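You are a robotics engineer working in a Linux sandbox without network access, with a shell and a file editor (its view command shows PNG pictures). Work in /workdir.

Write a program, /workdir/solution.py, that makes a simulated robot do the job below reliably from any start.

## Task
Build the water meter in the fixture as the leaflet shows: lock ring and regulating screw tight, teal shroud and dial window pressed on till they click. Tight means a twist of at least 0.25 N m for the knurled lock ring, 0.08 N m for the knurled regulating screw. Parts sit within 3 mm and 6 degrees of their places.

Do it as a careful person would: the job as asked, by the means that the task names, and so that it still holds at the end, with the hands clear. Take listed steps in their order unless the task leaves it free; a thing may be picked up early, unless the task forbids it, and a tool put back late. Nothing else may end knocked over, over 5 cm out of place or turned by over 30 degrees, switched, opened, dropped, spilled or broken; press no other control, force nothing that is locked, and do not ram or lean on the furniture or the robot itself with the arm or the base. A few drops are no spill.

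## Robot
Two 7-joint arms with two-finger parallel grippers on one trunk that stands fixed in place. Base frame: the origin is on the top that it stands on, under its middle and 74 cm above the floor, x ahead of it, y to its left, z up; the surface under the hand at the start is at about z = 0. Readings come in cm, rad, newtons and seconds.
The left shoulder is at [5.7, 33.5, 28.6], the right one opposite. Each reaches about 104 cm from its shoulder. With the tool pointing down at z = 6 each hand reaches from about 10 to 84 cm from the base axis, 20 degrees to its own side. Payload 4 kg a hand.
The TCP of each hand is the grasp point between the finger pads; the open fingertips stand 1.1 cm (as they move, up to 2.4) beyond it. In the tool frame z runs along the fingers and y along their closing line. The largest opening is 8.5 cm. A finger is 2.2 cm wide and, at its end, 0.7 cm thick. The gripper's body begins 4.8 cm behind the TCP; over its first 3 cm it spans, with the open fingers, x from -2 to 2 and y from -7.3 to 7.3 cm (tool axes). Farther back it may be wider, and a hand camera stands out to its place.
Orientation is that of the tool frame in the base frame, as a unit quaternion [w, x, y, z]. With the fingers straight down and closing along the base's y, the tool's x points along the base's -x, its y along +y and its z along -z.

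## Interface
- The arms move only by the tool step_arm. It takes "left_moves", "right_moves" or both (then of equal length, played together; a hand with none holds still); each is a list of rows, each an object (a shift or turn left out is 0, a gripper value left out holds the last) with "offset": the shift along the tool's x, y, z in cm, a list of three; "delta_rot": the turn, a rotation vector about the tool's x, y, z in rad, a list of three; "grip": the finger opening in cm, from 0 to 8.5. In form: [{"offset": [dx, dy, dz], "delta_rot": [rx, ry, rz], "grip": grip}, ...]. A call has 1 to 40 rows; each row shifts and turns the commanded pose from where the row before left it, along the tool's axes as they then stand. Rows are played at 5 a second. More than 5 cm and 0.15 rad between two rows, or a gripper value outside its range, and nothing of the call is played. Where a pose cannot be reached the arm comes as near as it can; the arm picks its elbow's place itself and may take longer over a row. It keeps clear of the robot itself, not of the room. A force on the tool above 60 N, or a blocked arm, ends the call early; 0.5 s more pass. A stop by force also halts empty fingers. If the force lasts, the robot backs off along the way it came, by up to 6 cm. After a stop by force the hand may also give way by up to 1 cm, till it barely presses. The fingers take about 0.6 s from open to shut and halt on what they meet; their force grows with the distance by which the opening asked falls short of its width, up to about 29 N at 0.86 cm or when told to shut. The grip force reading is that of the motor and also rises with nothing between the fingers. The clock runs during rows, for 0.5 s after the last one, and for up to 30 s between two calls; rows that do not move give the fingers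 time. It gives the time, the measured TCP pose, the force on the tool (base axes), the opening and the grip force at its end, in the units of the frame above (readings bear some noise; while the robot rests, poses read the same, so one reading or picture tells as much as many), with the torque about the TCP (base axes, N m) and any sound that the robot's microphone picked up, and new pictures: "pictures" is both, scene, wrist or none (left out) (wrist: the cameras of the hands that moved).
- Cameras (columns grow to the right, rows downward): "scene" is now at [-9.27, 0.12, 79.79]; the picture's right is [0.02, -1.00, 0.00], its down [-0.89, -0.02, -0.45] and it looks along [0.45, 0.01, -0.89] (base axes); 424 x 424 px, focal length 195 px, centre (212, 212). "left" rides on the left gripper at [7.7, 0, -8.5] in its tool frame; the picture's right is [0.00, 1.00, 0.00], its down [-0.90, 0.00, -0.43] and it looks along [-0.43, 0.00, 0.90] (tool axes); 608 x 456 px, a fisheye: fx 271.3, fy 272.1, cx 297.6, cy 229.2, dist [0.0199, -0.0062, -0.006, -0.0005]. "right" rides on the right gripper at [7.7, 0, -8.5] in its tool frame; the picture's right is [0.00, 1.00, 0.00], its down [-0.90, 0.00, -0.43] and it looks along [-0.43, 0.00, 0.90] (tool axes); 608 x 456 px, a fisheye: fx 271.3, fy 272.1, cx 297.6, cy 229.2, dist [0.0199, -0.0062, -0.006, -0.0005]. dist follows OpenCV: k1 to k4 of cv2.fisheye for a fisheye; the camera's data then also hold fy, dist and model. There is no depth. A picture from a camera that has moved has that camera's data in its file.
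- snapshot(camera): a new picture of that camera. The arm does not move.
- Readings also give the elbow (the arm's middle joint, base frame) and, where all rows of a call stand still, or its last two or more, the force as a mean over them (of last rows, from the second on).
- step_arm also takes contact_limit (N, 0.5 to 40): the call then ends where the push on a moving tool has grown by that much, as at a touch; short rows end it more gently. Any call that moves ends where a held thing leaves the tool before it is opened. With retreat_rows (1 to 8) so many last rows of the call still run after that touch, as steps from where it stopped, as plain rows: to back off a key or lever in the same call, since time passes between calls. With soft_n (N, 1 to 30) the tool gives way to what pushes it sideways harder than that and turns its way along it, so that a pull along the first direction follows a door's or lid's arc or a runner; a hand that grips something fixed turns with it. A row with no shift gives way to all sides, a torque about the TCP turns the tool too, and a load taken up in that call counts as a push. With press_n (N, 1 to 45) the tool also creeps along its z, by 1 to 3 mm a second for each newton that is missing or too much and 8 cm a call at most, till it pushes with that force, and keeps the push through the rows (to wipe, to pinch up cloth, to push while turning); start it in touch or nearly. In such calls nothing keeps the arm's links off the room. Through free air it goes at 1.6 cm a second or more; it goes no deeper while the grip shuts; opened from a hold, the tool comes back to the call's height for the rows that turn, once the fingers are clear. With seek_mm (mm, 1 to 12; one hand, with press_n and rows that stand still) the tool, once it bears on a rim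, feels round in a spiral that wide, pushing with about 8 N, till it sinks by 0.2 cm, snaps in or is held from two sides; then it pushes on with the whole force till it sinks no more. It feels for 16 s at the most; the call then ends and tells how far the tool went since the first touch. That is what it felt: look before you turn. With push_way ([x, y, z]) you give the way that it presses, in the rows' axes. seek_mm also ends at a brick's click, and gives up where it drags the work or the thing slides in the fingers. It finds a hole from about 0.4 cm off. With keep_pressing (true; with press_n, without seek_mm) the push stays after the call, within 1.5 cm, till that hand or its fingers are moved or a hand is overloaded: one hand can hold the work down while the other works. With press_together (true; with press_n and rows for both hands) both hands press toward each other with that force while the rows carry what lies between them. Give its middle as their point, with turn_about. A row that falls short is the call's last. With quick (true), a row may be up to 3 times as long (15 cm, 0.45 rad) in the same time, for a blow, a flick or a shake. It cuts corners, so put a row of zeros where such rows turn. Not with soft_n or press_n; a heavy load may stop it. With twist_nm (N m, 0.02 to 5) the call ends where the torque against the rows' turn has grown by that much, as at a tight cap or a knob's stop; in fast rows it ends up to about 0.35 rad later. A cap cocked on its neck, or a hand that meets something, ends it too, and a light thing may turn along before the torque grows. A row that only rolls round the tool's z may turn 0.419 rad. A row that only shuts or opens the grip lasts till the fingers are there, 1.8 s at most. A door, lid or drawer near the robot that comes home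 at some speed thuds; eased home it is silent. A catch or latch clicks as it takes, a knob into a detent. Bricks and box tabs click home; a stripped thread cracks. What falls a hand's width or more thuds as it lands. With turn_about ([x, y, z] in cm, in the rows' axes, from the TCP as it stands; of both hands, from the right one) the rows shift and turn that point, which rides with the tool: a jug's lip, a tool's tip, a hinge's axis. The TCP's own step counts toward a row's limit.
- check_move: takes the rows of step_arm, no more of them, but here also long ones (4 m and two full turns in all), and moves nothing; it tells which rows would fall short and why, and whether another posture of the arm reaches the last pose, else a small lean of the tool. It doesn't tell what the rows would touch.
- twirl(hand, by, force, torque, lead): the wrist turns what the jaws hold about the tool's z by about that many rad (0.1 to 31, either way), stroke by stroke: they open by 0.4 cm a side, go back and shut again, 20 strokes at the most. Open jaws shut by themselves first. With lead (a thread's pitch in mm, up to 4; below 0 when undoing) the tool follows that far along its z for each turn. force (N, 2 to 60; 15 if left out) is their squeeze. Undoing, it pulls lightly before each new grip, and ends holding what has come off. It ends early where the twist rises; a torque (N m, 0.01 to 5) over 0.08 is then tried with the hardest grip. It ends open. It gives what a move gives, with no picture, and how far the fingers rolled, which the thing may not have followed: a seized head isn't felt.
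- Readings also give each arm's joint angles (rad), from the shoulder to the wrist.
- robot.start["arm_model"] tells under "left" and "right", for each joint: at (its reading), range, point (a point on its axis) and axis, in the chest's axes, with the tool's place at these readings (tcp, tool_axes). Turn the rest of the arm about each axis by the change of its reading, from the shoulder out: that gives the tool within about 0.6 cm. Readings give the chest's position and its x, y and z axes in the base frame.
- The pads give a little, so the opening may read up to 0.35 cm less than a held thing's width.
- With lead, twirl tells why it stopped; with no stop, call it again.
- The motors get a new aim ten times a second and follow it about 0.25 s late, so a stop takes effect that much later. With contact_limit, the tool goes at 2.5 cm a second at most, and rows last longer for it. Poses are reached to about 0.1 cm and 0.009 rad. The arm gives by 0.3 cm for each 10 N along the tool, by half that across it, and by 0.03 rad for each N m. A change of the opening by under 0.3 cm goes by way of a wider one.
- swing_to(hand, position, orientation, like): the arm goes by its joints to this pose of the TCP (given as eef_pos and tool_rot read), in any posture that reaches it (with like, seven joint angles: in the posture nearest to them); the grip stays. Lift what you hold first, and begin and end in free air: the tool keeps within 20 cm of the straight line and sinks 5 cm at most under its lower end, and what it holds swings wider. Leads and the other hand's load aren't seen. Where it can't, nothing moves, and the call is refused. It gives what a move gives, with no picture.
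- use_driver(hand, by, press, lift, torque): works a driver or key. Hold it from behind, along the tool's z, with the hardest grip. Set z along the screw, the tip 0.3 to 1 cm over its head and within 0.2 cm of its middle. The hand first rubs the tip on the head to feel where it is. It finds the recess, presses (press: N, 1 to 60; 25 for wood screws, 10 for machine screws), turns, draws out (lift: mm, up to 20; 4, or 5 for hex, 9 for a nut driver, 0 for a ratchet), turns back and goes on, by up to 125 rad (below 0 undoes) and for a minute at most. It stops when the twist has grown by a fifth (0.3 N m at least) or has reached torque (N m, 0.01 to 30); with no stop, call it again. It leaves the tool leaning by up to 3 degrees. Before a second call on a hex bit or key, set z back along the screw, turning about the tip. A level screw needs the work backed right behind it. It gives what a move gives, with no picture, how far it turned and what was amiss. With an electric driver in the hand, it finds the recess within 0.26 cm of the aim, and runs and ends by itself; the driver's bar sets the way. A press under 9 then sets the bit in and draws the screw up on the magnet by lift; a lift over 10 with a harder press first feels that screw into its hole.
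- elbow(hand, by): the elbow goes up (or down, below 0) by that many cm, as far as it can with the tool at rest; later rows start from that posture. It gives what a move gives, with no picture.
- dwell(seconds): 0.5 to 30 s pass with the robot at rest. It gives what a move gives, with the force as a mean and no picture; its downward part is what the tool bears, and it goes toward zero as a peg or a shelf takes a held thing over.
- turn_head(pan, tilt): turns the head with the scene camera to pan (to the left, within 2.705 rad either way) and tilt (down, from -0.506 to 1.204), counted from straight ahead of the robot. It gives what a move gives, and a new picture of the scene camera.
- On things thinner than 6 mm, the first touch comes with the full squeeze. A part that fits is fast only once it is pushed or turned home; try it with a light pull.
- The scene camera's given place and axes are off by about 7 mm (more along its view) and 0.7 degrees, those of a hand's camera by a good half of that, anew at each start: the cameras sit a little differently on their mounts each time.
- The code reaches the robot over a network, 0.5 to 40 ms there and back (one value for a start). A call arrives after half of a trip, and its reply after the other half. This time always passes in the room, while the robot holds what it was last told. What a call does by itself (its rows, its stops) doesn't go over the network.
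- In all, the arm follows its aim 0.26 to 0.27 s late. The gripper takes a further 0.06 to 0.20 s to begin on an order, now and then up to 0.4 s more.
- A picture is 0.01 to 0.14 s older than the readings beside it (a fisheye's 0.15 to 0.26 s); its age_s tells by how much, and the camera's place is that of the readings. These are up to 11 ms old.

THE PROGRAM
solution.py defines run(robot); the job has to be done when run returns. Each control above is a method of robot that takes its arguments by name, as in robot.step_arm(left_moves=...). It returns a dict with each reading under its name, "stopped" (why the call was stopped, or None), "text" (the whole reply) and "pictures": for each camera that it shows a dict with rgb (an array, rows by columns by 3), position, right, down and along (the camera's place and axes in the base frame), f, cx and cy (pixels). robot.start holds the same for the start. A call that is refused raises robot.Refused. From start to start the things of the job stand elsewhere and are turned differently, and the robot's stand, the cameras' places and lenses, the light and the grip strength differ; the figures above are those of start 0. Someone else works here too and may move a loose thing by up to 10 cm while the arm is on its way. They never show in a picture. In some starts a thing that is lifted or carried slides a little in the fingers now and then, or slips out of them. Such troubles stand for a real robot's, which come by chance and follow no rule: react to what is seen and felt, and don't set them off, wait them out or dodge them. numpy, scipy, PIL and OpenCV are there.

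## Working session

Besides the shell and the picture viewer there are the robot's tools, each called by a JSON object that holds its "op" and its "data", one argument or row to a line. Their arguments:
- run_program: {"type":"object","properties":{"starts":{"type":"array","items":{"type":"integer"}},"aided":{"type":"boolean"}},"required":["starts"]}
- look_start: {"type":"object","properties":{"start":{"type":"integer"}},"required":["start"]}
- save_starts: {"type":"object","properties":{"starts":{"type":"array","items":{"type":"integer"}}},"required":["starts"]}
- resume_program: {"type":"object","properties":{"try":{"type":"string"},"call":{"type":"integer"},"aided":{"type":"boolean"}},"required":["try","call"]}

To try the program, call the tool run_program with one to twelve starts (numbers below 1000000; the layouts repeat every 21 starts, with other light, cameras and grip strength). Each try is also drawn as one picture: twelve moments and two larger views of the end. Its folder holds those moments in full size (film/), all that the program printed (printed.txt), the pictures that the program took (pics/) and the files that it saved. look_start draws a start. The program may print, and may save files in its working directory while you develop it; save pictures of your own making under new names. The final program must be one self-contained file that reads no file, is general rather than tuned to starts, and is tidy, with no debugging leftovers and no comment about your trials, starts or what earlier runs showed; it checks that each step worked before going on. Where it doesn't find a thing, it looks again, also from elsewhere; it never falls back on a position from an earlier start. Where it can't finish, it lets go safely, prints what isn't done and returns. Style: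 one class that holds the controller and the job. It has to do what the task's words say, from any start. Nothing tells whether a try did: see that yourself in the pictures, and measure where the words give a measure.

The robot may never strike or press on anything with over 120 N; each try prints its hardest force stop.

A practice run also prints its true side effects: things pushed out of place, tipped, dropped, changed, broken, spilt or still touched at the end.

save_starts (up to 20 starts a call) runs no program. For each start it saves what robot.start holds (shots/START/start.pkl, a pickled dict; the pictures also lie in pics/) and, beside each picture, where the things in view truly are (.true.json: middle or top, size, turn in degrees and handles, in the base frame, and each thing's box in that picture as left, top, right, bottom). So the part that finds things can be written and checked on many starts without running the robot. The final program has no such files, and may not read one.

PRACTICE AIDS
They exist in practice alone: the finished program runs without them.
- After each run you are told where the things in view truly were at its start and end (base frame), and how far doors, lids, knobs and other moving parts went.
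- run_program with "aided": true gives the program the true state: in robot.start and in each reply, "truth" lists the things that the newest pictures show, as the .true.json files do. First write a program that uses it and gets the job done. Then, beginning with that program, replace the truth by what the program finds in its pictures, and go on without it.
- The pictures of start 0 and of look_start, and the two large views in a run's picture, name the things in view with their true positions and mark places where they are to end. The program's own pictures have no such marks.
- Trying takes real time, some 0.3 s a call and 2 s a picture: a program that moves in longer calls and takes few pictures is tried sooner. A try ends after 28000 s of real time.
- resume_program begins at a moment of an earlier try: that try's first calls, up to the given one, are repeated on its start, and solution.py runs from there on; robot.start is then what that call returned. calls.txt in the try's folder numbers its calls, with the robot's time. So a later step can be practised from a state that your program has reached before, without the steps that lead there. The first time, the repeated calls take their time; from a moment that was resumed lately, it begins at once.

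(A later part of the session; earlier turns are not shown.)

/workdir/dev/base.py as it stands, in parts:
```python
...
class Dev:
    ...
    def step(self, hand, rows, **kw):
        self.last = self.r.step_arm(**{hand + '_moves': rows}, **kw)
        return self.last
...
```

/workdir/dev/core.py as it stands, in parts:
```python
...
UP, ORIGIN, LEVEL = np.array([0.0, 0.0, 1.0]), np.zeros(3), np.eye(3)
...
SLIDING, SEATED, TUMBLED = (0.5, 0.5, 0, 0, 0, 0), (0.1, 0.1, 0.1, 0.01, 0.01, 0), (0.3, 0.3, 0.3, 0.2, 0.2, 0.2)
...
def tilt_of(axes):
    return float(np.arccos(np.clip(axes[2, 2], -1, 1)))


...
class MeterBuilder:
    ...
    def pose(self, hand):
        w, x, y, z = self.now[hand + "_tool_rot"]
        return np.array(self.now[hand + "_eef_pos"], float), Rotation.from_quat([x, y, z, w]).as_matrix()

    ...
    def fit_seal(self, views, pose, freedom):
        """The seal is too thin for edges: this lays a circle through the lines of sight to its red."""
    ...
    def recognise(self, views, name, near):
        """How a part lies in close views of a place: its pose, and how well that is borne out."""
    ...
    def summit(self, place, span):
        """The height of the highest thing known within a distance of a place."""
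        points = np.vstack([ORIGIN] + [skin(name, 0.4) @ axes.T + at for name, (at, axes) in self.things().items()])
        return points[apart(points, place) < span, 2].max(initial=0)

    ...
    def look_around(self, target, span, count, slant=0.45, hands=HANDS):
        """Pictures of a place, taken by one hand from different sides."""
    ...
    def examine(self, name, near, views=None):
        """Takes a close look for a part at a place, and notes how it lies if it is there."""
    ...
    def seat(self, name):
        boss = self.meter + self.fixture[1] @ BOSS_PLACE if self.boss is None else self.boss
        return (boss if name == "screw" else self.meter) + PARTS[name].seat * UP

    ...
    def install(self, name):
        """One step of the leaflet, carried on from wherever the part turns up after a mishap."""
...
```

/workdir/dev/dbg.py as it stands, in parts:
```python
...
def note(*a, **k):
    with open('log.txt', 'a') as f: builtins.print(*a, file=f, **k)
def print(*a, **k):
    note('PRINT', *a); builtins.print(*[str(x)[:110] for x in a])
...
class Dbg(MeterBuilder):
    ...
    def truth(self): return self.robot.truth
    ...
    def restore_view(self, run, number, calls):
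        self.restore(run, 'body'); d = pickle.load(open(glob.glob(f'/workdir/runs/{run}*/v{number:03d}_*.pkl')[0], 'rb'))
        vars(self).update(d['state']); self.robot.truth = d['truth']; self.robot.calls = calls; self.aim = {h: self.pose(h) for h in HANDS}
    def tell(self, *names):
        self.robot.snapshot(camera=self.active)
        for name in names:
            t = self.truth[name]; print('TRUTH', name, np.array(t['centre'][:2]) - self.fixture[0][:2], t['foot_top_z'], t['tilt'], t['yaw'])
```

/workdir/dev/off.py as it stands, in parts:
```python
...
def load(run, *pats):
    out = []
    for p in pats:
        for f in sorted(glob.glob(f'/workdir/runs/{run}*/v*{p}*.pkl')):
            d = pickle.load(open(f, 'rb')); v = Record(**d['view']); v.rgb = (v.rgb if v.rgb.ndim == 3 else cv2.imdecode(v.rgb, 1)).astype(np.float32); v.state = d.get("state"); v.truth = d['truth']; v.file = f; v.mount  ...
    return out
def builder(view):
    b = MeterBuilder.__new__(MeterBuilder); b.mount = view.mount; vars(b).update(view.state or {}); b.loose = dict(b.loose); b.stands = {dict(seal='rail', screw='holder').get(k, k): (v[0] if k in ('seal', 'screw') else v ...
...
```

```bash
cd /workdir; sed -n 1440,1760p dev/core.py; cat dev/dbg.py dev/full.py dev/x2.py dev/x4.py dev/show.sh
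```

```text
        """Where no grasp fits, the shut fingertips press on the part and draw it toward more room."""
        (place, axes), obstacles, choices = self.loose[name], self.obstacles(name, "mat"), []
        points = skin(name) @ axes.T + place
        ways = circle(12) * (0.8 if apart(self.step.last, self.meter) < 2 else 3.5)
        way = max(ways, key=lambda way: distance(obstacles, points + way).mean() + 0.1 * self.chance.random())
        top = points[points[:, 2] > points[:, 2].max() - 0.08]
        for tool in map(pointing_down, np.radians(np.arange(0, 360, 20))):
            places = np.vstack([top + tool @ (x, 0, -tip_reach(0)) for x in (0, -0.7, 0.7)])
            gaps = np.minimum(clearance(obstacles, (places, tool), 0), 0.5) - 0.05 * apart(places, top.mean(0))
            pose = places[gaps.argmax()], tool
            choices += [Record(cost=self.effort(hand, pose) - 10 * gaps.max(), hand=hand, pose=pose)
                        for hand in HANDS if gaps.max() > -0.1 and self.effort(hand, pose) < np.inf]
        place, tool = self.reach(choices, HOVER).pose
        self.grip(self.active, 0)
        self.move(self.active, (place - 0.3 * UP, tool), stride=0.3, contact_limit=2)
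        self.move(self.active, (self.aim[self.active][0] + way, tool), stride=0.2, press_n=3)
        self.log("shoved", name, place, way, self.pose(self.active)[0])
        self.aim[self.active], self.step.last = (self.pose(self.active)[0], tool), self.step.last + 0.7 * way
        self.release(0)
        self.examine(name, self.step.last)

    def holding(self):
        return self.hold is not None and abs(self.width(self.active) - self.hold.width) < 0.3

    def check_hold(self):
        """Looks whether the part has slid between the fingers, and allows for it."""
        view, hold = self.look(self.active), self.hold
        before = self.held()
        guesses = [(before[0] - slide * UP, before[1]) for slide in (0, 0.25, 0.5, 0.75, 1.0)]
        (place, _), share = self.fit_round([view], hold.name, guesses, TUMBLED if hold.name == "seal" else (0, 0, 0.4, 0, 0, 0))
        slide = before[0][2] - place[2]
        self.log("hold", hold.name, slide, share, hold.share, self.width(self.active))
        if share < 0.5 * hold.share or np.linalg.norm(place - before[0]) > 1.6:
            raise Trouble(f"the {hold.name} has shifted between the fingers")
        if hold.name == "seal":
            hold.place = hold.place + (place - before[0]) * (1, 1, 0) @ view.tool[1]
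        elif slide > 0.08:
            hold.place, hold.slide = hold.place - slide * view.tool[1][2], hold.slide + slide
        if hold.name == "register":
            hold.axes = view.tool[1].T @ self.dial_axes([view], self.held()[0])

    def release(self, spare=0.5):
        """Eases off, opens just enough, draws back and notes where the part should now be."""
        hand = self.active
        if self.hold:
            place, axes = self.held()
            self.step.last = place + PARTS[self.hold.name].height / 2 * axes[:, 2]
        self.hold, eased = None, (self.aim[hand][0] + 0.06 * UP, self.aim[hand][1])
        self.move(hand, eased)
        self.grip(hand, self.width(hand) + spare)
        place, axes = backed(eased, 3.5)
        self.move(hand, (place, axes), (place + 4 * np.hypot(*axes[:2, 2]) * UP, axes), stride=0.7)
        self.grip(hand, 8.5)

    def bare_places(self, size):
        """Places on the mat with nothing within a distance of them."""
        bench, others = self.bench, self.surroundings("mat")
        disc = cv2.getStructuringElement(cv2.MORPH_ELLIPSE, (2 * int(size / bench.pitch) + 1,) * 2)
        bare = cv2.erode(((bench.mat > 0.3) * bench.seen).astype(np.uint8), disc, borderValue=0)
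        places = bench.points[::12, ::12][bare[::12, ::12] > 0]
        u, v, _ = ((places - self.fixture[0]) @ self.fixture[1]).T
        return places[(abs(u) < 30) & (abs(v) < 18) & (distance(others, places) > size + 1)]

    def put_down(self):
        """Sets the held part on a bare piece of the mat, where it can be taken from straight above."""
        hand, hold, obstacles = self.active, self.hold, self.obstacles("mat")
        part, (start, _), choices = PARTS[hold.name], self.held(), []
        _, lean, height = stance(hold.name, hold.place, hold.axes, hold.width + 1)
        for place in self.bare_places((8.5 if hold.name == "body" else part.radius) + 1.5):
            later = min(self.effort(each, (place + 4 * UP, pointing_down(yaw))) for each in HANDS for yaw in (0, 2, 4))
            for turn in np.radians(np.arange(-180, 180, 30)):
                axes = pointing_down(yaw_of(self.aim[hand][1]) + turn) @ lean
                pose = (place - axes @ hold.place) * (1, 1, 0) + height * UP, axes
                after = backed(pose, 3.5)[0] + 6 * UP, axes
                cost = max(self.effort(hand, pose), self.effort(hand, after)) + 2 * later + abs(turn) / 4 + apart(place, start) / 15
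                choices.append(Record(cost=cost, place=place, pose=pose))
        clear = (each for each in sorted(choices, key=lambda each: each.cost)
                 if each.cost < np.inf and clearance(obstacles, each.pose, 8.5) > 1.0)
        for choice in islice(clear, 0, 40, 5):
            place, axes = choice.pose
            way = self.route(hand, (place + LIFT * UP, axes))
            if not self.in_reach(hand, way + [choice.pose]):
                continue
            self.go(hand, *way, stride=4.4)
            if not self.move(hand, (place + 0.8 * UP, axes), stride=0.5, contact_limit=3):
                self.move(hand, (place - 0.3 * UP, axes), stride=0.1, contact_limit=2)
            self.log("put down", hold.name, choice.place, self.pose(hand)[0] - place, np.degrees(tilt_of(self.held()[1])), axes[:, 2])
            if not self.holding():
                raise Trouble(f"the {hold.name} slipped out of the fingers")
            if self.pose(hand)[0][2] - place[2] < 1.2:
                self.loose[hold.name] = choice.place, spin(yaw_of(self.held()[1]) * UP)
                return self.release(1.0 if hold.name == "body" else max(2 * part.radius - hold.width, 0) + 1.0)
        raise Trouble(f"there is no room to put the {hold.name} down")

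    # ------------------------------------------------------------------ building

    def placing_yaw(self, place):
        """How the held part is to be turned in the meter: the body and the dial as the fixture is,
        the screw with the fingers clear of the meter, the others as suits the arm."""
        name, along, found = self.hold.name, yaw_of(self.fixture[1]), []
        turns = {"body": [0], "screw": np.array([0, np.pi]) - yaw_of(self.hold.axes.T)}.get(name, np.radians(np.arange(-180, 180, 10)))
        for turn in turns:
            cost = max(self.effort(self.active, self.carried(place + rise * UP, along + turn + side * SWEEPS.get(name, 0)))
                       for rise, side in ((0, -1), (0, 1), (4, 0)))
            found.append((cost + 4 * abs(turn) * (name == "register"), along + turn))
        if min(found)[0] == np.inf:
            raise Trouble(f"the arm cannot bring the {name} to the meter this way")
        return min(found)[1]

    def insert(self):
        """Lowers the held part into the meter, a little to one side or another if it catches.

        The window is let go just short of its catch: once fast, it would pry the shroud loose."""
        name, hand = self.hold.name, self.active
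        part, middle = PARTS[name], self.seat(name) * (1, 1, 0)
        yaw, entry = self.placing_yaw(middle + part.stop * UP), max(part.entry, part.stop)
        self.travel(hand, self.carried(middle + (max(entry, 4.6) + 1.5) * UP, yaw))
        for u, v, turn in NUDGES:
            self.check_hold()
            lowest = part.stop + 0.08 if name == "window" else part.stop - 0.45 - self.hold.slide
            above, below, clear = (self.carried(middle + self.fixture[1] @ (u, v, height), yaw + turn)
                                   for height in (entry + 0.35, lowest, entry + 1.0))
            stopped = self.move(hand, above, stride=0.3, contact_limit=4)
            if not stopped:
                self.trim(hand, above)
                stopped = self.move(hand, below, stride=0.1, contact_limit=8 if name in ("body", "shroud") else 3)
            place = self.held()[0]
            self.log("lowered", name, place - middle - part.stop * UP, self.now[hand + "_force"], self.width(hand))
            if not self.holding():
                raise Trouble(f"the {name} slipped out of the fingers")
            if not stopped or place[2] < part.stop + (0.45 if name == "seal" else np.clip(0.6 * (entry - part.stop), 0.2, 0.35)):
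                self.loose[name] = self.seat(name), self.fixture[1]
                return
            self.go(hand, clear, stride=0.3)
        raise Trouble(f"the {name} does not go in")

    def clasp(self, name, place):
        """Grips a part that stands in the meter from straight above, with room to turn it."""
        part, choices = PARTS[name], []
        tcp = place + (part.tip + tip_reach(part.width)) * UP
        for yaw in yaw_of(self.fixture[1]) + np.radians(np.arange(0, 360, 180 if name == "screw" else 30)):
            for hand in HANDS:
                cost = max(self.effort(hand, (tcp, pointing_down(yaw + side * SWEEPS.get(name, 0)))) for side in (-1, 1))
                choices += [Record(cost=cost, hand=hand, pose=(tcp, pointing_down(yaw)))] * int(cost < np.inf)
        self.close_on(name, self.reach(choices, HOVER).pose, part.width)

    def tighten(self, name):
        """Screws the held part in till its twist has risen well above what the leaflet asks."""
        hand, (place, axes), self.hold = self.active, self.aim[self.active], None
        level = PARTS[name].seat + PARTS[name].tip + 0.15 + tip_reach(PARTS[name].width)
        self.move(hand, (place + 0.04 * UP, axes))
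        for stroke in range(5 if name == "lock" else 45):
            if name == "lock":
                stopped = self.call("twirl", hand=hand, by=12, force=20, torque=0.35, lead=1.5)
            else:
                if stroke == 0:
                    self.grip(hand, PARTS[name].width + 0.8)
                back = np.r_[place[:2], level], spin(SWEEPS[name] * UP) @ axes
                self.go(hand, back)
                self.trim(hand, back)
                stopped = self.call("twirl", hand=hand, by=2 * SWEEPS[name], force=25, torque=0.13, lead=1.0)
            self.aim[hand] = self.pose(hand)
            self.log("twirl", name, stroke, self.aim[hand][0] - place, stopped or "going")
            if stopped:
                break
        self.move(hand, (self.aim[hand][0] + 4 * UP, self.aim[hand][1]), stride=1)
        self.grip(hand, 8.5)
        if "torque asked" not in (stopped or ""):
            raise Trouble(f"the {name} did not get tight ({stopped or 'it keeps turning'})")

    def press(self, name, force, across=None):
        """Pushes on a part's rim with both fingertips, set across a direction; returns how proud it then stands."""
        part, hand = PARTS[name], self.active
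        inner, outer, top = *part.rings[-1][:2], part.height
        opening = np.clip(inner + outer - 0.7, 0, 3.5 if part.seat < 3.5 else 8.5)
        yaws = np.radians(np.arange(0, 360, 30)) if across is None else across + np.array([-0.5, 0.5]) * np.pi
        poses = [(self.meter + (part.seat + top + tip_reach(opening)) * UP, pointing_down(yaw)) for yaw in yaws]
        place, axes = min(poses, key=lambda pose: self.effort(hand, pose))
        above = place + (self.summit(self.meter, 4) + 2 - part.seat - top) * UP, axes
        self.grip(hand, opening)
        self.travel(hand, above)
        self.trim(hand, above)
        self.move(hand, (place + max(-0.6, 3.7 - part.seat - top) * UP, axes), stride=0.08, contact_limit=force)
        proud = self.pose(hand)[0][2] - place[2]
        self.go(hand, above, stride=0.4)
        self.grip(hand, 8.5)
        self.log("pressed", name, proud, self.heard)
        return proud

    def click_on(self, name):
        """Presses till the catch has been heard to take, and has not popped loose again during the last press."""
        for force in (10, 10, 15, 22):
            before = len(self.heard)
            if self.press(name, force) < 0.2 and {"snap", "click"} & set(self.heard) and "pop" not in self.heard[before:]:
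                return
        raise Trouble(f"the {name} did not click on")

    def refasten(self):
        """A pop tells that a catch has let go. The shroud's takes only when the shroud itself is pushed down."""
        for _ in range(4):
            if "pop" not in self.heard:
                return
            self.clasp("shroud", self.seat("shroud"))
            hand, self.heard = self.active, []
            self.play(hand, [{"offset": [0, 0, 0.07]}] * 5 + [{}, {}, {"grip": PARTS["shroud"].width + 1.2}])
            self.aim[hand] = self.pose(hand)
            self.go(hand, backed(self.aim[hand], HOVER), stride=0.7)
            self.log("refastened", self.heard)
            self.press("window", 10)
        raise Trouble("the shroud or the window keeps popping loose")

    def seat(self, name):
        boss = self.meter + self.fixture[1] @ BOSS_PLACE if self.boss is None else self.boss
        return (boss if name == "screw" else self.meter) + PARTS[name].seat * UP

    def home(self, name):
        """Whether a part lies where it belongs, level and all the way down."""
        shift, tilt = self.loose[name][0] - self.seat(name), tilt_of(self.loose[name][1])
        if name == "seal":
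            return np.hypot(*shift[:2]) < 0.35 and abs(shift[2]) < 0.4 and tilt < 0.35
        return np.linalg.norm(shift) < 0.3 and tilt < 0.1

    def turned_right(self, name):
        """The body and the dial have to face the way that the leaflet shows."""
        if name == "register":
            self.log("dial", np.degrees(wrap(yaw_of(self.loose[name][1]) - yaw_of(self.fixture[1]))))
            return abs(wrap(yaw_of(self.loose[name][1]) - yaw_of(self.fixture[1]))) < 0.09
        return name != "body" or self.find_boss()

    def fasten(self, name):
        """Tightens a threaded part that the hand holds, or clicks on one that has a catch."""
        if name in THREADED:
            self.tighten(name)
        if name in SNAPPED:
            self.click_on(name)
        self.step.fast = True
        if name in ("window", "screw"):
            self.refasten()

    def advance(self, name):
        """Does what the way a part lies calls for, and looks at the outcome."""
        part, (place, axes), step = PARTS[name], self.loose[name], self.step
        aside, tilt, step.last = apart(place, self.seat(name)), tilt_of(axes), place + part.height / 2 * axes[:, 2]
        entered = aside < 0.5 and tilt < (0.5 if name == "seal" else 0.3) and place[2] < part.stop + 1.0
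        if step.fast and name in THREADED:
            print(f"Looking at the {name} again.")
        elif entered and name in THREADED and aside < 0.2 and tilt < 0.1 and place[2] < part.stop + 0.25:
            self.clasp(name, place)
            self.fasten(name)
        elif entered and name in SNAPPED or step.fast and name in SNAPPED:
            self.fasten(name)
        elif entered and name not in ("body", *THREADED) and not self.home(name) and step.pushes:
            self.press(name, 9, np.arctan2(axes[1, 2], axes[0, 2]) + step.pushes.pop())
        elif not self.standing(name) or not self.grasps(name):
            return self.salvage(name)
        else:
            self.pick(name)
            if self.hold.axes[2, 2] > -0.999:
                return self.put_down()
            self.insert()
            if name not in THREADED:
                self.release()
            self.fasten(name)
        step.last = self.seat(name) + part.height / 2 * UP
        top = self.meter + self.summit(self.meter, 4) * UP
        self.examine(name, step.last, None if name == "screw" else self.look_around(top, 14.5, 2, hands=[self.active]))

    def let_go(self):
        """A part still held goes back on the mat, and the hand rises clear."""
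        if self.holding():
            try:
                return self.put_down()
            except Trouble as trouble:
                print(f"While putting down: {trouble}.")
        self.release(0.8)

    def install(self, name):
        """One step of the leaflet, carried on from wherever the part turns up after a mishap."""
        self.heard, self.setbacks = [], 0
        self.step = Record(last=self.meter, source=self.meter + UP, fast=False, pushes=[-0.5, 0.5, 0])
        if name == "screw" and not self.find_boss():
            raise Trouble("the boss for the screw was not found")
        for _ in range(16):
            if name not in self.loose:
                self.seek(name)
            try:
                if self.home(name) and (self.step.fast or name not in THREADED + SNAPPED) and self.turned_right(name):
                    del self.loose[name]
                    return self.built.append(name)
                self.advance(name)
            except Trouble as trouble:
                print(f"Trying again: {trouble}.")
                self.setbacks += 1
                self.let_go()
                self.loose.pop(name, None)
        raise Trouble(f"the {name} could not be put in")

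    def build(self):
        self.find_bench()
        for hand in ("right", "left"):
            self.measure_fixture(hand)
        self.meter = self.fixture[0]
        self.survey()
        for name in PARTS:
            self.install(name)

    def work(self):
        """Does the job, or as much of it as can be done, and takes the hands clear."""
        try:
            self.build()
            print("The meter is built.")
        except Trouble as trouble:
            print(f"Stopped: {trouble}. Not built in: {', '.join(name for name in PARTS if name not in self.built) or 'none'}.")
        try:
            if self.active:
                self.let_go()
                self.park(self.active)
        except Trouble as trouble:
            print(f"While withdrawing: {trouble}.")


import pickle, glob, builtins, traceback
np.set_printoptions(precision=2, suppress=True, linewidth=220)
KEY = dict(body='meter body', strainer='strainer', chamber='measuring chamber', impeller='impeller', cover='chamber cover', seal='seal ring', plate='sealing plate', shield='shield ring', lock='lock ring', register='register', shroud='shroud', window='window', screw='screw', leaflet='leaflet')
def note(*a, **k):
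    with open('log.txt', 'a') as f: builtins.print(*a, file=f, **k)
def print(*a, **k):
    note('PRINT', *a); builtins.print(*[str(x)[:110] for x in a])
class Proxy:
    def __init__(self, robot): self._r = robot; self.calls = 0; self.truth = {}; self.start = robot.start; self.Refused = robot.Refused; self.absorb(robot.start)
    def absorb(self, r):
        for t in r.get('truth') or []:
            for k, v in KEY.items():
                if v in t['name']: self.truth[k] = t
    def __getattr__(self, name):
        f = getattr(self._r, name)
        def call(**k):
            self.calls += 1; r = f(**k); self.absorb(r)
            extra = [l for l in r['text'].split('\n') if l and 'joints allow' not in l and not l.startswith(('time', 'left_', 'right_', 'chest', 'head', 'stopped', 'every row', 'stops so far', 'hardest', 'fingers rolled', 'strokes'))]
            if extra and name != 'snapshot': note('   >>', self.calls, name, extra)
            return r
        return call
class Dbg(MeterBuilder):
    count = 0
    def __init__(self, robot):
        super().__init__(Proxy(robot))
    @property
    def truth(self): return self.robot.truth
    def log(self, *words):
        note(f"[{self.now['time']:.0f} #{self.robot.calls}]", *[(round(float(w), 3) if isinstance(w, (float, np.floating)) else w[:70] if isinstance(w, str) and w.startswith('stopped') else w) for w in words])
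    tag = ''
    def look(self, camera):
        import sys
        v = super().look(camera); self.count += 1
        f = sys._getframe(1); why = f.f_code.co_name
        if why == 'look_around': why = f.f_back.f_code.co_name
        d = dict(vars(v)); d['rgb'] = cv2.imencode('.jpg', d['rgb'].astype(np.uint8), [cv2.IMWRITE_JPEG_QUALITY, 98, cv2.IMWRITE_JPEG_SAMPLING_FACTOR, cv2.IMWRITE_JPEG_SAMPLING_FACTOR_444])[1]
        state = {k: v for k, v in vars(self).items() if k not in ('robot', 'now', 'bench')}
        pickle.dump(dict(view=d, mount=self.mount, truth=dict(self.truth), fixture=self.fixture, leaflet=self.leaflet, state=state), open(f'v{self.count:03d}_{self.tag}_{why}.pkl', 'wb'))
        return v
    def install(self, name):
        self.tag = name; self.checkpoint(name)
        super().install(name)
        t = self.truth.get(name)
        if t: note('TRUTH', name, np.array(t['centre'][:2]) - self.fixture[0][:2], t['foot_top_z'], t['tilt'], t['yaw'])
    def convincing(self, views, name, fit):
        ok = super().convincing(views, name, fit); t = self.truth.get(name)
        if t: note('    truth', ok, 'err', fit.pose[0] + PARTS[name].height / 2 * fit.pose[1][:, 2] - t['centre'], 'tilt', t['tilt'], 'yaw', t['yaw'], 'BADFIT' * int(ok != (np.linalg.norm(fit.pose[0] + PARTS[name].height / 2 * fit.pose[1][:, 2] - t['centre']) < 0.6)))
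        return ok
    def checkpoint(self, tag):
        d = {k: v for k, v in vars(self).items() if k not in ('robot', 'now')}
        if self.bench is not None and getattr(Dbg, 'saved', None) is not self.bench:
            Dbg.saved = self.bench; pickle.dump(Record(pitch=self.bench.pitch, points=self.bench.points.astype(np.float32), mat=self.bench.mat.astype(np.float16), seen=self.bench.seen.astype(np.uint8)), open('bench.pkl', 'wb'))
        d['bench'] = None
        pickle.dump((d, self.robot.calls, self.robot.truth, {k: v for k, v in self.robot.start.items() if k != 'pictures'}), open(f'state_{tag}.pkl', 'wb'))
        note('CHECKPOINT', tag, self.robot.calls)
    def restore(self, run, tag):
        d, self.robot.calls, self.robot.truth, self.robot.start = pickle.load(open(glob.glob(f'/workdir/runs/{run}*/state_{tag}.pkl')[0], 'rb'))
        vars(self).update(d); self.bench = pickle.load(open(glob.glob(f'/workdir/runs/{run}*/bench.pkl')[0], 'rb'))
    def restore_view(self, run, number, calls):
        self.restore(run, 'body'); d = pickle.load(open(glob.glob(f'/workdir/runs/{run}*/v{number:03d}_*.pkl')[0], 'rb'))
        vars(self).update(d['state']); self.robot.truth = d['truth']; self.robot.calls = calls; self.aim = {h: self.pose(h) for h in HANDS}
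    def tell(self, *names):
        self.robot.snapshot(camera=self.active)
        for name in names:
            t = self.truth[name]; print('TRUTH', name, np.array(t['centre'][:2]) - self.fixture[0][:2], t['foot_top_z'], t['tilt'], t['yaw'])
def run(robot):
    import time
    b = Dbg(robot); t0 = time.time()
    try: b.work()
    except Exception as e:
        note(traceback.format_exc()); print('FAILED', repr(e))
    print('built', len(b.built), 'time', b.now['time'], 'real', round(time.time() - t0), 'cpu', round(time.process_time()))
def run(robot):
    b = Dbg(robot); b.restore('031_start44', 'screw'); b.aim = {h: b.pose(h) for h in HANDS}; hand = b.active; b.heard = []
    part = PARTS['shroud']
    R = min((pointing_down(y) for y in np.radians(np.arange(0, 360, 30))), key=lambda R: b.effort(hand, (b.meter + 11 * UP, R)))
    P = b.meter + (part.seat + part.tip + tip_reach(part.width)) * UP
    def tell(): b.tell('window', 'shroud')
    b.grip(hand, 7.2); b.travel(hand, (P + 4 * UP, R)); b.trim(hand, (P + 4 * UP, R)); b.move(hand, (P, R), stride=0.3); b.trim(hand, (P, R))
    b.grip(hand, 0); print(b.width(hand))
    for k in range(8):
        b.play(hand, [{'offset': [0, 0, 0.08]}, {}, {}]); print('down', round(b.pose(hand)[0][2] - P[2], 2), b.now[hand + '_force'], b.heard)
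    tell()
    b.play(hand, [{'offset': [0, 0, -0.1]}] * 12 + [{}, {}]); print('up', round(b.pose(hand)[0][2] - P[2], 2), b.now[hand + '_force'], b.heard); tell()
    for k in range(10):
        b.play(hand, [{'offset': [0, 0, 0.1]}, {}, {}]); print('down', round(b.pose(hand)[0][2] - P[2], 2), b.now[hand + '_force'], b.heard)
    tell()
class Drop(Dbg):
    def travel(self, hand, goal):
        import sys
        if sys._getframe(1).f_code.co_name == 'insert':
            name = self.hold.name; n = self.tries[name] = self.tries.get(name, 0) + 1
            if n == 1 and self.rng.random() < (1.0 if name in ('screw', 'impeller') else 0.5):
                rows = self.rows(self.aim[hand], self.route(hand, goal), 4.4); m = len(rows); rows += [{} for _ in range(6)]
                k = int(m * self.rng.uniform(0.1, 1.15)); k = min(k, m); rows[k]['grip'] = min(self.width(hand) + 1.5, 8.5)
                self.play(hand, rows[:k + 5][:40]); self.aim[hand] = self.pose(hand)
                note('TOSSED', name, k, m); self.hold.width = -9
                raise Trouble(f'tossed {name} {k}/{m}')
        return super().travel(hand, goal)
def run(robot):
    import time
    b = Drop(robot); t0 = time.time(); b.tries = {}
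    b.rng = np.random.default_rng(int(abs(robot.start['left_eef_pos'][0] * 1000) + robot.start['pictures']['scene']['rgb'].sum()))
    try: b.work()
    except Exception as e:
        note(traceback.format_exc()); print('FAILED', repr(e))
    print('built', len(b.built), 'time', b.now['time'], 'real', round(time.time() - t0), 'cpu', round(time.process_time()))
# usage: show.sh run-prefix [grep pattern] [width]
for R in /workdir/runs/$1*; do echo "=== $(basename $R)"; grep -v " move \| trim \|stock" $R/log.txt | grep -E "${2:-.}" | sed 's/  */ /g; s/\[ /[/g; s/ \]/]/g' | cut -c1-${3:-170}; done
```

```bash
cd /workdir; for s in 84 85 90; do echo == $s; grep -n "CHECKPOINT seal" -A40 runs/039_start$s/log.txt | grep -v " move \| trim " | cut -c1-200 | head -24; ls runs/039_start$s | grep seal | head -12; done
```

```text
== 84
171:CHECKPOINT seal 240
174-[414 #248] spot seal [np.float32(1.0), np.float32(1.0)] [41.86 33.7   0.73] 1.0 0.3
175-[414 #248] stand seal 0.435 [42.01 33.95  0.  ] 0.292
181-[428 #260] gripped seal 5.15 5.2 18.1 [0.08 0.06 0.09]
182-[429 #262] held seal 1.0 [0.14 0.11 0.  ]
185-[435 #266] hold seal 0.014 1.0 1.0 5.15
189-[440 #271] lowered seal [-0.08 -0.08  0.09] [-0.7, 0.1, -0.3] 5.15
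194-[452 #283] fit seal [27.34  4.87  3.83] off seat [-0.11 -0.25  0.43] tilt 16.435 share 0.552 look 1.121 colour 0.504 gap -0.099 merit 68.277
195-    truth True err [-0.05  0.01 -0.12] tilt 15 yaw -119.0 
197-[477 #285] salvage seal 5.467 left [27.09  5.    5.75] [ 0.14 -0.06 -0.99] 5.198 539
201-PRINT Trying again: the fingers met something on their way to the seal.
207-[503 #301] upright hunch seal 0.303 [22.88  3.69  0.  ]
state_seal.pkl
v045_seal_approach.pkl
v046_seal_approach.pkl
v047_seal_pick.pkl
v048_seal_check_hold.pkl
v049_seal_advance.pkl
v050_seal_advance.pkl
v051_seal_seek.pkl
v052_seal_seek.pkl
v053_seal_examine.pkl
v054_seal_examine.pkl
v055_seal_examine.pkl
== 85
173:CHECKPOINT seal 247
176-[427 #255] spot seal [np.float32(1.0), np.float32(1.0)] [42.53 34.46  0.79] 1.0 0.3
177-[427 #255] stand seal 0.435 [41.98 34.11  0.  ] 0.652
183-[442 #264] gripped seal 5.13 5.2 16.7 [-0.01  0.05  0.08]
184-[442 #266] held seal 0.944 [-0.06  0.24  0.  ]
187-[449 #270] hold seal -0.03 0.944 0.944 5.13
191-[455 #275] lowered seal [-0.06  0.04  0.12] [0.3, -0.9, 0.2] 5.13
196-[466 #287] fit seal [27.53  4.78  3.81] off seat [ 0.03 -0.26  0.41] tilt 16.246 share 0.647 look 1.168 colour 0.519 gap -0.118 merit 98.152
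197-    truth True err [ 0.02 -0.08 -0.15] tilt 16 yaw -122.0 
199-[492 #289] salvage seal 5.122 left [27.37  4.8   5.84] [ 0.07  0.01 -1.  ] 5.199 1023
203-[500 #296] gripped seal 6.03 5.199 41.3 [0.02 0.05 0.22]
204-PRINT Trying again: the fingers did not get the seal.
208-   >> 302 elbow ['left hand out of reach, approached as far as the arm can: row 1']
209-[512 #302] elbow left [-0.187, 0.457, 0.579, 1.145, -0.244, 1.602, 0.405] [-0.332, 0.433, 0.316, 1.141, -0.131, 1.583, 0.316]
212-[523 #310] upright hunch seal 0.126 [32.04  0.86  0.  ]
state_seal.pkl
v045_seal_approach.pkl
v046_seal_approach.pkl
v047_seal_pick.pkl
v048_seal_check_hold.pkl
v049_seal_advance.pkl
v050_seal_advance.pkl
v051_seal_seek.pkl
v052_seal_seek.pkl
v053_seal_examine.pkl
v054_seal_examine.pkl
v055_seal_examine.pkl
== 90
212:CHECKPOINT seal 310
215-[526 #318] spot seal [np.float32(1.0), np.float32(1.0)] [36.4  37.56  0.44] 1.0 0.3
216-[526 #318] stand seal 0.45 [36.95 33.91  0.  ] 3.691
222-[538 #328] gripped seal 5.11 5.2 8.5 [-0.05  0.08  0.02]
223-[540 #330] held seal 0.917 [0.02 0.09 0.  ]
226-[546 #334] hold seal -0.007 1.0 0.917 5.11
230-[549 #336] lowered seal [-0.02 -0.11  0.16] [-0.2, 0.1, -0.4] 5.11
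235-[562 #348] fit seal [22.34  4.96  3.37] off seat [-0.14  0.03 -0.03] tilt 0.394 share 0.601 look 0.821 colour 0.347 gap -0.05 merit 80.155
236-    truth True err [-0.06  0.26 -0.58] tilt 16 yaw -145.0 BADFIT
238-[586 #350] salvage seal 5.172 left [22.22  4.76  5.76] [ 0.09 -0.04 -1.  ] 5.199 699
242-[595 #357] gripped seal 6.14 5.199 21.6 [-0.   -0.07  0.2 ]
243-PRINT Trying again: the fingers did not get the seal.
248-[608 #369] upright hunch seal 0.145 [17.57  5.55  0.  ]
252-[625 #381] fit seal [22.4   4.63  3.91] off seat [-0.08 -0.29  0.51] tilt 16.148 share 0.605 look 1.082 colour 0.523 gap -0.059 merit 77.312
state_seal.pkl
v056_seal_approach.pkl
v057_seal_approach.pkl
v058_seal_pick.pkl
v059_seal_check_hold.pkl
v060_seal_advance.pkl
v061_seal_advance.pkl
v062_seal_seek.pkl
v063_seal_seek.pkl
v064_seal_examine.pkl
v065_seal_examine.pkl
v066_seal_examine.pkl
```

```bash
cd /workdir; cat > dev/x2.py <<'EOF'
def run(robot):
    t = robot.start['time']
    run, number, calls, _ = min([('039_start84', 50, 283, 452), ('039_start85', 50, 287, 466), ('039_start90', 61, 348, 562)], key=lambda e: abs(e[3] - t))
    b = Dbg(robot); b.restore_view(run, number, calls); b.tag = 'seal'
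    top = b.meter + b.summit(b.meter, 4) * UP
    b.examine('seal', b.step.last, b.look_around(top, 14.5, 2, hands=[b.active]))
    try:
        for name in ('seal', 'plate'):
            b.install(name); b.tell('seal', name)
    except Exception as e:
        note(traceback.format_exc()); print('FAILED', repr(e))
EOF
cat dev/core.py dev/dbg.py dev/x2.py > solution.py; python -c "import ast;ast.parse(open('solution.py').read())"; grep -n "^283\|^ *283" runs/039_start84/calls.txt | head -2
```

```text
283:283 451.5 s snapshot
```

{"op": "resume_program", "data": {
  "try": "039_start84",
  "call": 283,
  "aided": true
}}

```text
start 84: the program ran to its end; ended at 569 s after 76 calls; force stops 0; side effects: none; picture: runs/040_start84/film.png
truly, at the start (base frame, cm): brass meter body middle [22.0, 31.8, 1.8], turned -113.0 degrees; blue strainer ring middle [35.0, 18.9, 0.9], turned -53.0 degrees; black measuring chamber middle [34.9, 26.6, 0.9], turned -83.0 degrees; white impeller middle [35.3, 34.0, 1.4], turned -101.0 degrees; orange chamber cover middle [42.7, 17.8, 0.7], turned -93.0 degrees; red seal ring middle [41.9, 33.7, 1.0], turned -99.0 degrees; brass sealing plate middle [19.2, -11.2, 0.7], turned -78.0 degrees; steel shield ring middle [22.2, -22.2, 0.5], turned -79.0 degrees; dial register middle [37.7, -4.0, 1.6], turned -96.0 degrees; knurled lock ring middle [33.4, -31.2, 1.1], turned -78.0 degrees; teal shroud middle [30.9, -12.1, 1.4], turned -93.0 degrees; white dial window middle [49.2, -12.0, 0.7], turned -64.0 degrees; knurled regulating screw middle [42.0, -24.0, 1.8], turned -90.0 degrees; leaflet middle [57.7, 18.2, 13.3], turned -91.0 degrees
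truly, at the end (base frame, cm): brass meter body middle [27.4, 5.1, 2.8], turned -90.0 degrees; brass sealing plate middle [27.4, 5.1, 4.4], turned -58.0 degrees; steel shield ring middle [22.2, -22.2, 0.5], turned -79.0 degrees; dial register middle [37.7, -4.0, 1.6], turned -96.0 degrees; knurled lock ring middle [33.4, -31.2, 1.1], turned -78.0 degrees; teal shroud middle [30.9, -12.1, 1.4], turned -93.0 degrees; white dial window middle [49.2, -12.0, 0.7], turned -64.0 degrees; knurled regulating screw middle [42.0, -24.0, 1.8], turned -90.0 degrees; leaflet middle [57.7, 18.2, 13.3], turned -91.0 degrees
TRUTH seal [-0.12 -0.02] [3.4, 3.7] 0 -117.0
TRUTH seal [-0.12 -0.02] [3.4, 3.7] 0 -117.0
TRUTH seal [-0.12 -0.02] [3.4, 3.7] 0 -117.0
TRUTH plate [-0.12  0.08] [3.7, 5.0] 0 -58.0
```

```bash
cd /workdir; sh dev/show.sh 040 . 220
```

```text
=== 040_start84
[461 #291] fit seal [27.32 4.88 3.83] off seat [-0.13 -0.23 0.43] tilt 16.004 share 0.557 look 1.143 colour 0.504 gap -0.101 merit 70.871
 truth True err [-0.07 0.02 -0.13] tilt 15 yaw -119.0 
CHECKPOINT seal 291
[482 #300] pressed seal 0.315 []
[491 #308] fit seal [27.43 5.12 3.53] off seat [-0.02 0.01 0.13] tilt 0.162 share 0.625 look 0.996 colour 0.368 gap 0.127 merit 100.068
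 truth True err [0.03 0.12 0.08] tilt 0 yaw -117.0 
[515 #316] pressed seal 0.305 []
[523 #324] fit seal [27.44 5.08 3.54] off seat [-0.01 -0.03 0.14] tilt 0.11 share 0.624 look 0.993 colour 0.382 gap 0.129 merit 96.422
 truth True err [0.04 0.08 0.09] tilt 0 yaw -117.0 
[523 #324] host body [-0.08 0.05 1.] 0.716 [-0.08 -0.16 0.02] 1.336
TRUTH seal [-0.12 -0.02] [3.4, 3.7] 0 -117.0
PRINT TRUTH seal [-0.12 -0.02] [3.4, 3.7] 0 -117.0
PRINT TRUTH seal [-0.12 -0.02] [3.4, 3.7] 0 -117.0
CHECKPOINT plate 325
[530 #329] spot plate [np.float32(0.84), np.float32(0.84)] [19.21 -11.26 0.] 0.661 0.3
[540 #337] gripped plate 2.74 2.75 40.1 [-0.02 -0.04 -0.06]
[541 #339] held plate 0.686 [0.02 0.04 0.]
[547 #343] hold plate -0.025 0.607 0.686 2.74
[552 #346] lowered plate [-0.08 -0.03 -0.01] [0.1, -0.7, 1.5] 2.74
[564 #358] fit plate [27.44 5.09 3.63] off seat [0. 0.02 -0.07] tilt 0.484 share 0.666 look 0.651 colour 0.97 gap 0.006 merit 62.148
 truth True err [0.04 -0.02 -0.12] tilt 0 yaw -58.0 
[564 #358] host body [-0.07 0.08 1.] 0.674 [0. 0.02 -0.07] 0.484
TRUTH plate [-0.12 0.08] [3.7, 5.0] 0 -58.0
PRINT TRUTH seal [-0.12 -0.02] [3.4, 3.7] 0 -117.0
PRINT TRUTH plate [-0.12 0.08] [3.7, 5.0] 0 -58.0
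```

{"op": "resume_program", "data": {
  "try": "039_start85",
  "call": 287,
  "aided": true
}}

```text
start 85: the program ran to its end; ended at 554 s after 56 calls; force stops 0; side effects: none; picture: runs/041_start85/film.png
truly, at the start (base frame, cm): brass meter body middle [19.3, 30.9, 1.8], turned -68.0 degrees; blue strainer ring middle [36.6, 19.6, 0.9], turned -113.0 degrees; black measuring chamber middle [30.0, 26.1, 0.9], turned -100.0 degrees; white impeller middle [35.9, 28.3, 1.4], turned -100.0 degrees; orange chamber cover middle [43.5, 24.1, 0.7], turned -66.0 degrees; red seal ring middle [42.5, 34.5, 1.0], turned -111.0 degrees; brass sealing plate middle [25.2, -11.9, 0.7], turned -68.0 degrees; steel shield ring middle [16.4, -20.5, 0.5], turned -81.0 degrees; dial register middle [37.2, -4.1, 1.6], turned -116.0 degrees; knurled lock ring middle [30.4, -32.3, 1.1], turned -57.0 degrees; teal shroud middle [25.1, -21.0, 1.4], turned -81.0 degrees; white dial window middle [43.1, -16.5, 0.7], turned -90.0 degrees; knurled regulating screw middle [42.0, -24.0, 1.8], turned -90.0 degrees; leaflet middle [58.5, -3.3, 13.3], turned -93.0 degrees
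truly, at the end (base frame, cm): brass meter body middle [27.5, 5.0, 2.8], turned -90.0 degrees; brass sealing plate middle [27.4, 5.0, 4.4], turned -58.0 degrees; steel shield ring middle [16.4, -20.5, 0.5], turned -81.0 degrees; dial register middle [37.2, -4.1, 1.6], turned -116.0 degrees; knurled lock ring middle [30.4, -32.3, 1.1], turned -57.0 degrees; teal shroud middle [25.1, -21.0, 1.4], turned -81.0 degrees; white dial window middle [43.1, -16.5, 0.7], turned -90.0 degrees; knurled regulating screw middle [42.0, -24.0, 1.8], turned -90.0 degrees; leaflet middle [58.5, -3.3, 13.3], turned -93.0 degrees
TRUTH seal [-0.01 -0.01] [3.4, 3.7] 0 -122.0
TRUTH seal [-0.01 -0.01] [3.4, 3.7] 0 -122.0
TRUTH seal [-0.01 -0.01] [3.4, 3.7] 0 -122.0
TRUTH plate [-0.11 -0.01] [3.7, 5.0] 0 -58.0
```

{"op": "resume_program", "data": {
  "try": "039_start90",
  "call": 348,
  "aided": true
}}

```text
start 90: the program ran to its end; ended at 648 s after 57 calls; force stops 0; side effects: none; picture: runs/042_start90/film.png
truly, at the start (base frame, cm): brass meter body middle [9.7, 17.7, 1.8], turned -66.0 degrees; blue strainer ring middle [28.3, 19.3, 0.9], turned -81.0 degrees; black measuring chamber middle [24.1, 27.1, 0.9], turned -58.0 degrees; white impeller middle [28.0, 38.4, 1.4], turned -96.0 degrees; orange chamber cover middle [36.3, 19.4, 0.7], turned -81.0 degrees; red seal ring middle [36.4, 37.6, 0.6], turned -111.0 degrees; brass sealing plate middle [20.5, -12.8, 0.7], turned -88.0 degrees; steel shield ring middle [13.0, -11.9, 0.5], turned -105.0 degrees; dial register middle [32.4, -0.6, 1.6], turned -82.0 degrees; knurled lock ring middle [21.6, -29.7, 1.1], turned -88.0 degrees; teal shroud middle [32.5, -9.6, 1.4], turned -82.0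 degrees; white dial window middle [44.5, -13.3, 0.7], turned -79.0 degrees; knurled regulating screw middle [37.0, -24.0, 1.8], turned -90.0 degrees; leaflet middle [54.2, 15.2, 13.3], turned -82.0 degrees
truly, at the end (base frame, cm): brass meter body middle [22.5, 4.9, 2.8], turned -90.0 degrees; brass sealing plate middle [22.4, 4.8, 4.4], turned -70.0 degrees; steel shield ring middle [13.0, -11.9, 0.5], turned -105.0 degrees; dial register middle [32.4, -0.6, 1.6], turned -82.0 degrees; knurled lock ring middle [21.6, -29.7, 1.1], turned -88.0 degrees; teal shroud middle [32.5, -9.6, 1.4], turned -82.0 degrees; white dial window middle [44.5, -13.3, 0.7], turned -79.0 degrees; knurled regulating screw middle [37.0, -24.0, 1.8], turned -90.0 degrees; leaflet middle [54.2, 15.2, 13.3], turned -82.0 degrees
TRUTH seal [ 0.02 -0.1 ] [3.4, 3.7] 0 -142.0
TRUTH seal [ 0.02 -0.1 ] [3.4, 3.7] 0 -142.0
TRUTH seal [-0.08 -0.2 ] [3.4, 3.7] 0 -142.0
TRUTH plate [-0.08 -0.2 ] [3.7, 5.0] 0 -70.0
```

```bash
cd /workdir; sh dev/show.sh 041 "seal|truth" 220;  sh dev/show.sh 042 "seal|truth" 220; cat dev/off.py | head -50; ls runs/040_start84 | head -30
```

```text
=== 041_start85
[476 #295] fit seal [27.57 4.79 3.86] off seat [0.07 -0.25 0.46] tilt 16.35 share 0.662 look 1.173 colour 0.525 gap -0.083 merit 102.515
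 truth True err [0.06 -0.07 -0.09] tilt 16 yaw -122.0 
CHECKPOINT seal 295
[497 #300] pressed seal 1.125 []
[506 #308] fit seal [27.43 5.05 3.45] off seat [-0.07 0.01 0.05] tilt 0.292 share 0.529 look 1.038 colour 0.411 gap 0.033 merit 80.067
 truth True err [-0.06 0.05 -0.] tilt 0 yaw -122.0 
TRUTH seal [-0.01 -0.01] [3.4, 3.7] 0 -122.0
PRINT TRUTH seal [-0.01 -0.01] [3.4, 3.7] 0 -122.0
PRINT TRUTH seal [-0.01 -0.01] [3.4, 3.7] 0 -122.0
 truth True err [0.08 0.03 -0.09] tilt 0 yaw -58.0 
PRINT TRUTH seal [-0.01 -0.01] [3.4, 3.7] 0 -122.0
=== 042_start90
[571 #356] fit seal [22.32 4.69 3.8] off seat [-0.16 -0.24 0.4] tilt 16.117 share 0.581 look 1.148 colour 0.559 gap -0.113 merit 78.08
 truth True err [-0.06 0.03 -0.15] tilt 16 yaw -145.0 
CHECKPOINT seal 356
[590 #362] pressed seal 0.305 []
[600 #370] fit seal [22.5 4.81 3.31] off seat [0.02 -0.11 -0.09] tilt 0.292 share 0.606 look 1.02 colour 0.477 gap -0.101 merit 90.817
 truth True err [-0. -0.09 -0.14] tilt 0 yaw -142.0 
TRUTH seal [0.02 -0.1] [3.4, 3.7] 0 -142.0
PRINT TRUTH seal [0.02 -0.1] [3.4, 3.7] 0 -142.0
PRINT TRUTH seal [0.02 -0.1] [3.4, 3.7] 0 -142.0
 truth True err [0.08 -0.03 0.02] tilt 0 yaw -70.0 
PRINT TRUTH seal [-0.08 -0.2] [3.4, 3.7] 0 -142.0
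import sys, pickle, glob, numpy as np, cv2
sys.path.insert(0, '/workdir/dev')
from core import *
np.set_printoptions(precision=3, suppress=True, linewidth=200)
def load(run, *pats):
    out = []
    for p in pats:
        for f in sorted(glob.glob(f'/workdir/runs/{run}*/v*{p}*.pkl')):
            d = pickle.load(open(f, 'rb')); v = Record(**d['view']); v.rgb = (v.rgb if v.rgb.ndim == 3 else cv2.imdecode(v.rgb, 1)).astype(np.float32); v.state = d.get("state"); v.truth = d['truth']; v.file = f; v.mount = d['mount']; out.append(v)
    return out
def builder(view):
    b = MeterBuilder.__new__(MeterBuilder); b.mount = view.mount; vars(b).update(view.state or {}); b.loose = dict(b.loose); b.stands = {dict(seal='rail', screw='holder').get(k, k): (v[0] if k in ('seal', 'screw') else v) for k, v in b.stands.items()}; return b
def rectify(b, v, origin, A, w, h, res):
    u, w_ = np.meshgrid((np.arange(int(w*res))+.5)/res - w/2, (np.arange(int(h*res))+.5)/res - h/2)
    P = origin + u[..., None]*A[:, 0] - w_[..., None]*A[:, 1]
    uv = b.project(v, P).astype(np.float32)
    return np.clip(cv2.remap(v.rgb, uv[..., 0], uv[..., 1], cv2.INTER_CUBIC), 0, 255).astype(np.uint8)
def grid(ims, n, out):
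    ims = list(ims)
    while len(ims) % n: ims.append(np.zeros_like(ims[0]))
    cv2.imwrite(out, np.vstack([np.hstack(ims[i:i+n]) for i in range(0, len(ims), n)])[..., ::-1])
def zoom(b, v, centre, half, size=480, points=None):
    c = b.project(v, centre); k = size / 2 / half
    M = np.array([[k, 0, size / 2 - k * c[0]], [0, k, size / 2 - k * c[1]]])
    im = np.clip(cv2.warpAffine(v.rgb, M, (size, size), flags=cv2.INTER_CUBIC), 0, 255).astype(np.uint8)
    if points is not None:
        for q in b.project(v, points): cv2.circle(im, tuple(np.round((M @ [*q, 1]) * 4).astype(int)), 5, (255, 0, 255), -1, cv2.LINE_AA, 2)
    cv2.putText(im, v.file.split('/')[-1][:-4], (5, 20), 0, .6, (255, 255, 0), 2)
    return im

def cases():
    for Rn in sorted(glob.glob('/workdir/runs/036_*')):
        run = Rn.split('/')[-1]; vs = load(run, '_fallen_run')
        for i in range(0, len(vs) - 3, 4):
            name = vs[i].file.split('_')[-3]; b = builder(vs[i]); b.loose.pop(name, None)
            yield run[-2:], name, b, vs[i:i + 4], vs[i + 3].truth[name]
bench.pkl
calls.txt
film
film.png
log.txt
pics
printed.txt
solution.py
state_plate.pkl
state_seal.pkl
v051_seal_run.pkl
v052_seal_run.pkl
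v053_seal_advance.pkl
v054_seal_advance.pkl
v055_seal_advance.pkl
v056_seal_advance.pkl
v057_plate_approach.pkl
v058_plate_pick.pkl
v059_plate_check_hold.pkl
v060_plate_advance.pkl
v061_plate_advance.pkl
```

```bash
cd /workdir/dev; cat > w8.py <<'EOF'
from off import *
for R in sorted(glob.glob('/workdir/runs/039_*') + glob.glob('/workdir/runs/04[0-2]_*')+ glob.glob('/workdir/runs/038_*')):
    run = R.split('/')[-1]; vs = load(run, '_seal_advance')
    for i in range(0, min(len(vs), 6) - 1, 2):
        b = builder(vs[i + 1]); t = vs[i + 1].truth['seal']; views = vs[i:i + 2]
        fit = b.recognise(views, 'seal', b.seat('seal') + 0.15 * UP)
        p, s = b.fit_seal(views, fit.pose, TUMBLED[:5])
        c = np.array(t['centre']) - 0.15 * UP
        print(run, i, 'truth', (c - b.seat('seal')).round(2), t['tilt'], '| rec', (fit.pose[0] - b.seat('seal')).round(2), round(np.degrees(tilt_of(fit.pose[1]))), '| refit', (p[0] - b.seat('seal')).round(2), round(np.degrees(tilt_of(p[1]))), round(s, 2), flush=True)
EOF
python w8.py
```

```text
038_start66 0 truth [ 0.05 -0.05  0.05] 0 | rec [ 0.02 -0.07 -0.1 ] 0 | refit [-0.03 -0.06  0.16] 6 0.92
038_start67 0 truth [ 0.01 -0.22  0.45] 12 | rec [ 0.09 -0.22  0.58] 18 | refit [ 0.03 -0.21  0.59] 15 1.0
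038_start67 2 truth [ 0.01 -0.12  0.05] 0 | rec [-0.03  0.    0.18] 0 | refit [ 0.01 -0.08  0.23] 8 0.92
038_start79 0 truth [-0.07 -0.03  0.05] 0 | rec [-0.    0.    0.17] 0 | refit [-0.15 -0.09  0.07] 2 0.94
039_start80 0 truth [-0.02  0.14  0.05] 0 | rec [-0.07 -0.01  0.09] 0 | refit [-0.11  0.15  0.01] 2 1.0
039_start81 0 truth [ 0.02 -0.18  0.15] 5 | rec [-0.12  0.   -0.05] 0 | refit [-0.   -0.15  0.32] 10 1.0
039_start81 2 truth [ 0.02 -0.08  0.15] 2 | rec [-0.01 -0.08 -0.07] 1 | refit [-0.06 -0.09  0.17] 7 0.81
039_start82 0 truth [-0.   -0.09  0.05] 0 | rec [-0.05  0.01  0.13] 0 | refit [ 0.06 -0.1   0.06] 1 0.81
039_start83 0 truth [ 0.01 -0.02  0.05] 0 | rec [ 0.   -0.02 -0.2 ] 0 | refit [-0.08 -0.02  0.09] 6 0.86
039_start84 0 truth [-0.05 -0.21  0.55] 15 | rec [-0.11 -0.24  0.44] 17 | refit [-0.11 -0.27  0.62] 17 1.0
039_start84 2 truth [ 0.05 -0.11  0.05] 0 | rec [-0.08 -0.02  0.08] 0 | refit [ 0.08 -0.17 -0.09] 2 0.94
039_start85 0 truth [-0.   -0.14  0.55] 16 | rec [ 0.02 -0.26  0.41] 16 | refit [ 0.01 -0.28  0.69] 19 1.0
039_start86 0 truth [-0.01 -0.09  0.05] 0 | rec [-0.01 -0.03  0.11] 0 | refit [-0.08 -0.2  -0.01] 1 0.86
039_start87 0 truth [-0.05 -0.05  0.05] 0 | rec [-0.03 -0.02  0.06] 0 | refit [-0.09 -0.07 -0.05] 3 0.86
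039_start88 0 truth [ 0.06 -0.02  0.05] 0 | rec [-0.05 -0.02  0.05] 0 | refit [ 0.12 -0.08 -0.01] 4 1.0
039_start89 0 truth [0.07 0.15 0.55] 16 | rec [0.14 0.07 0.62] 20 | refit [0.16 0.15 0.66] 19 1.0
039_start90 0 truth [-0.08 -0.23  0.55] 16 | rec [-0.14 -0.23  0.46] 16 | refit [-0.09 -0.24  0.63] 17 1.0
039_start90 2 truth [0.02 0.07 0.05] 0 | rec [ 0.01  0.03 -0.12] 0 | refit [-0.04  0.05  0.11] 3 1.0
039_start91 0 truth [-0.03 -0.    0.05] 0 | rec [ 0.   -0.05 -0.18] 0 | refit [-0.03  0.    0.1 ] 4 0.92
040_start84 0 truth [-0.05 -0.11  0.05] 0 | rec [-0.02  0.01  0.13] 0 | refit [-0.08 -0.03 -0.52] 17 0.86
040_start84 2 truth [-0.05 -0.11  0.05] 0 | rec [-0.01 -0.03  0.14] 0 | refit [-0.08 -0.17  0.01] 2 0.81
041_start85 0 truth [-0.   -0.04  0.05] 0 | rec [ 0.03 -0.07 -0.12] 0 | refit [-0.06  0.07 -0.48] 16 0.94
042_start90 0 truth [ 0.02 -0.03  0.05] 0 | rec [ 0.02 -0.11 -0.1 ] 0 | refit [-0.1  -0.09  0.08] 4 0.89
```

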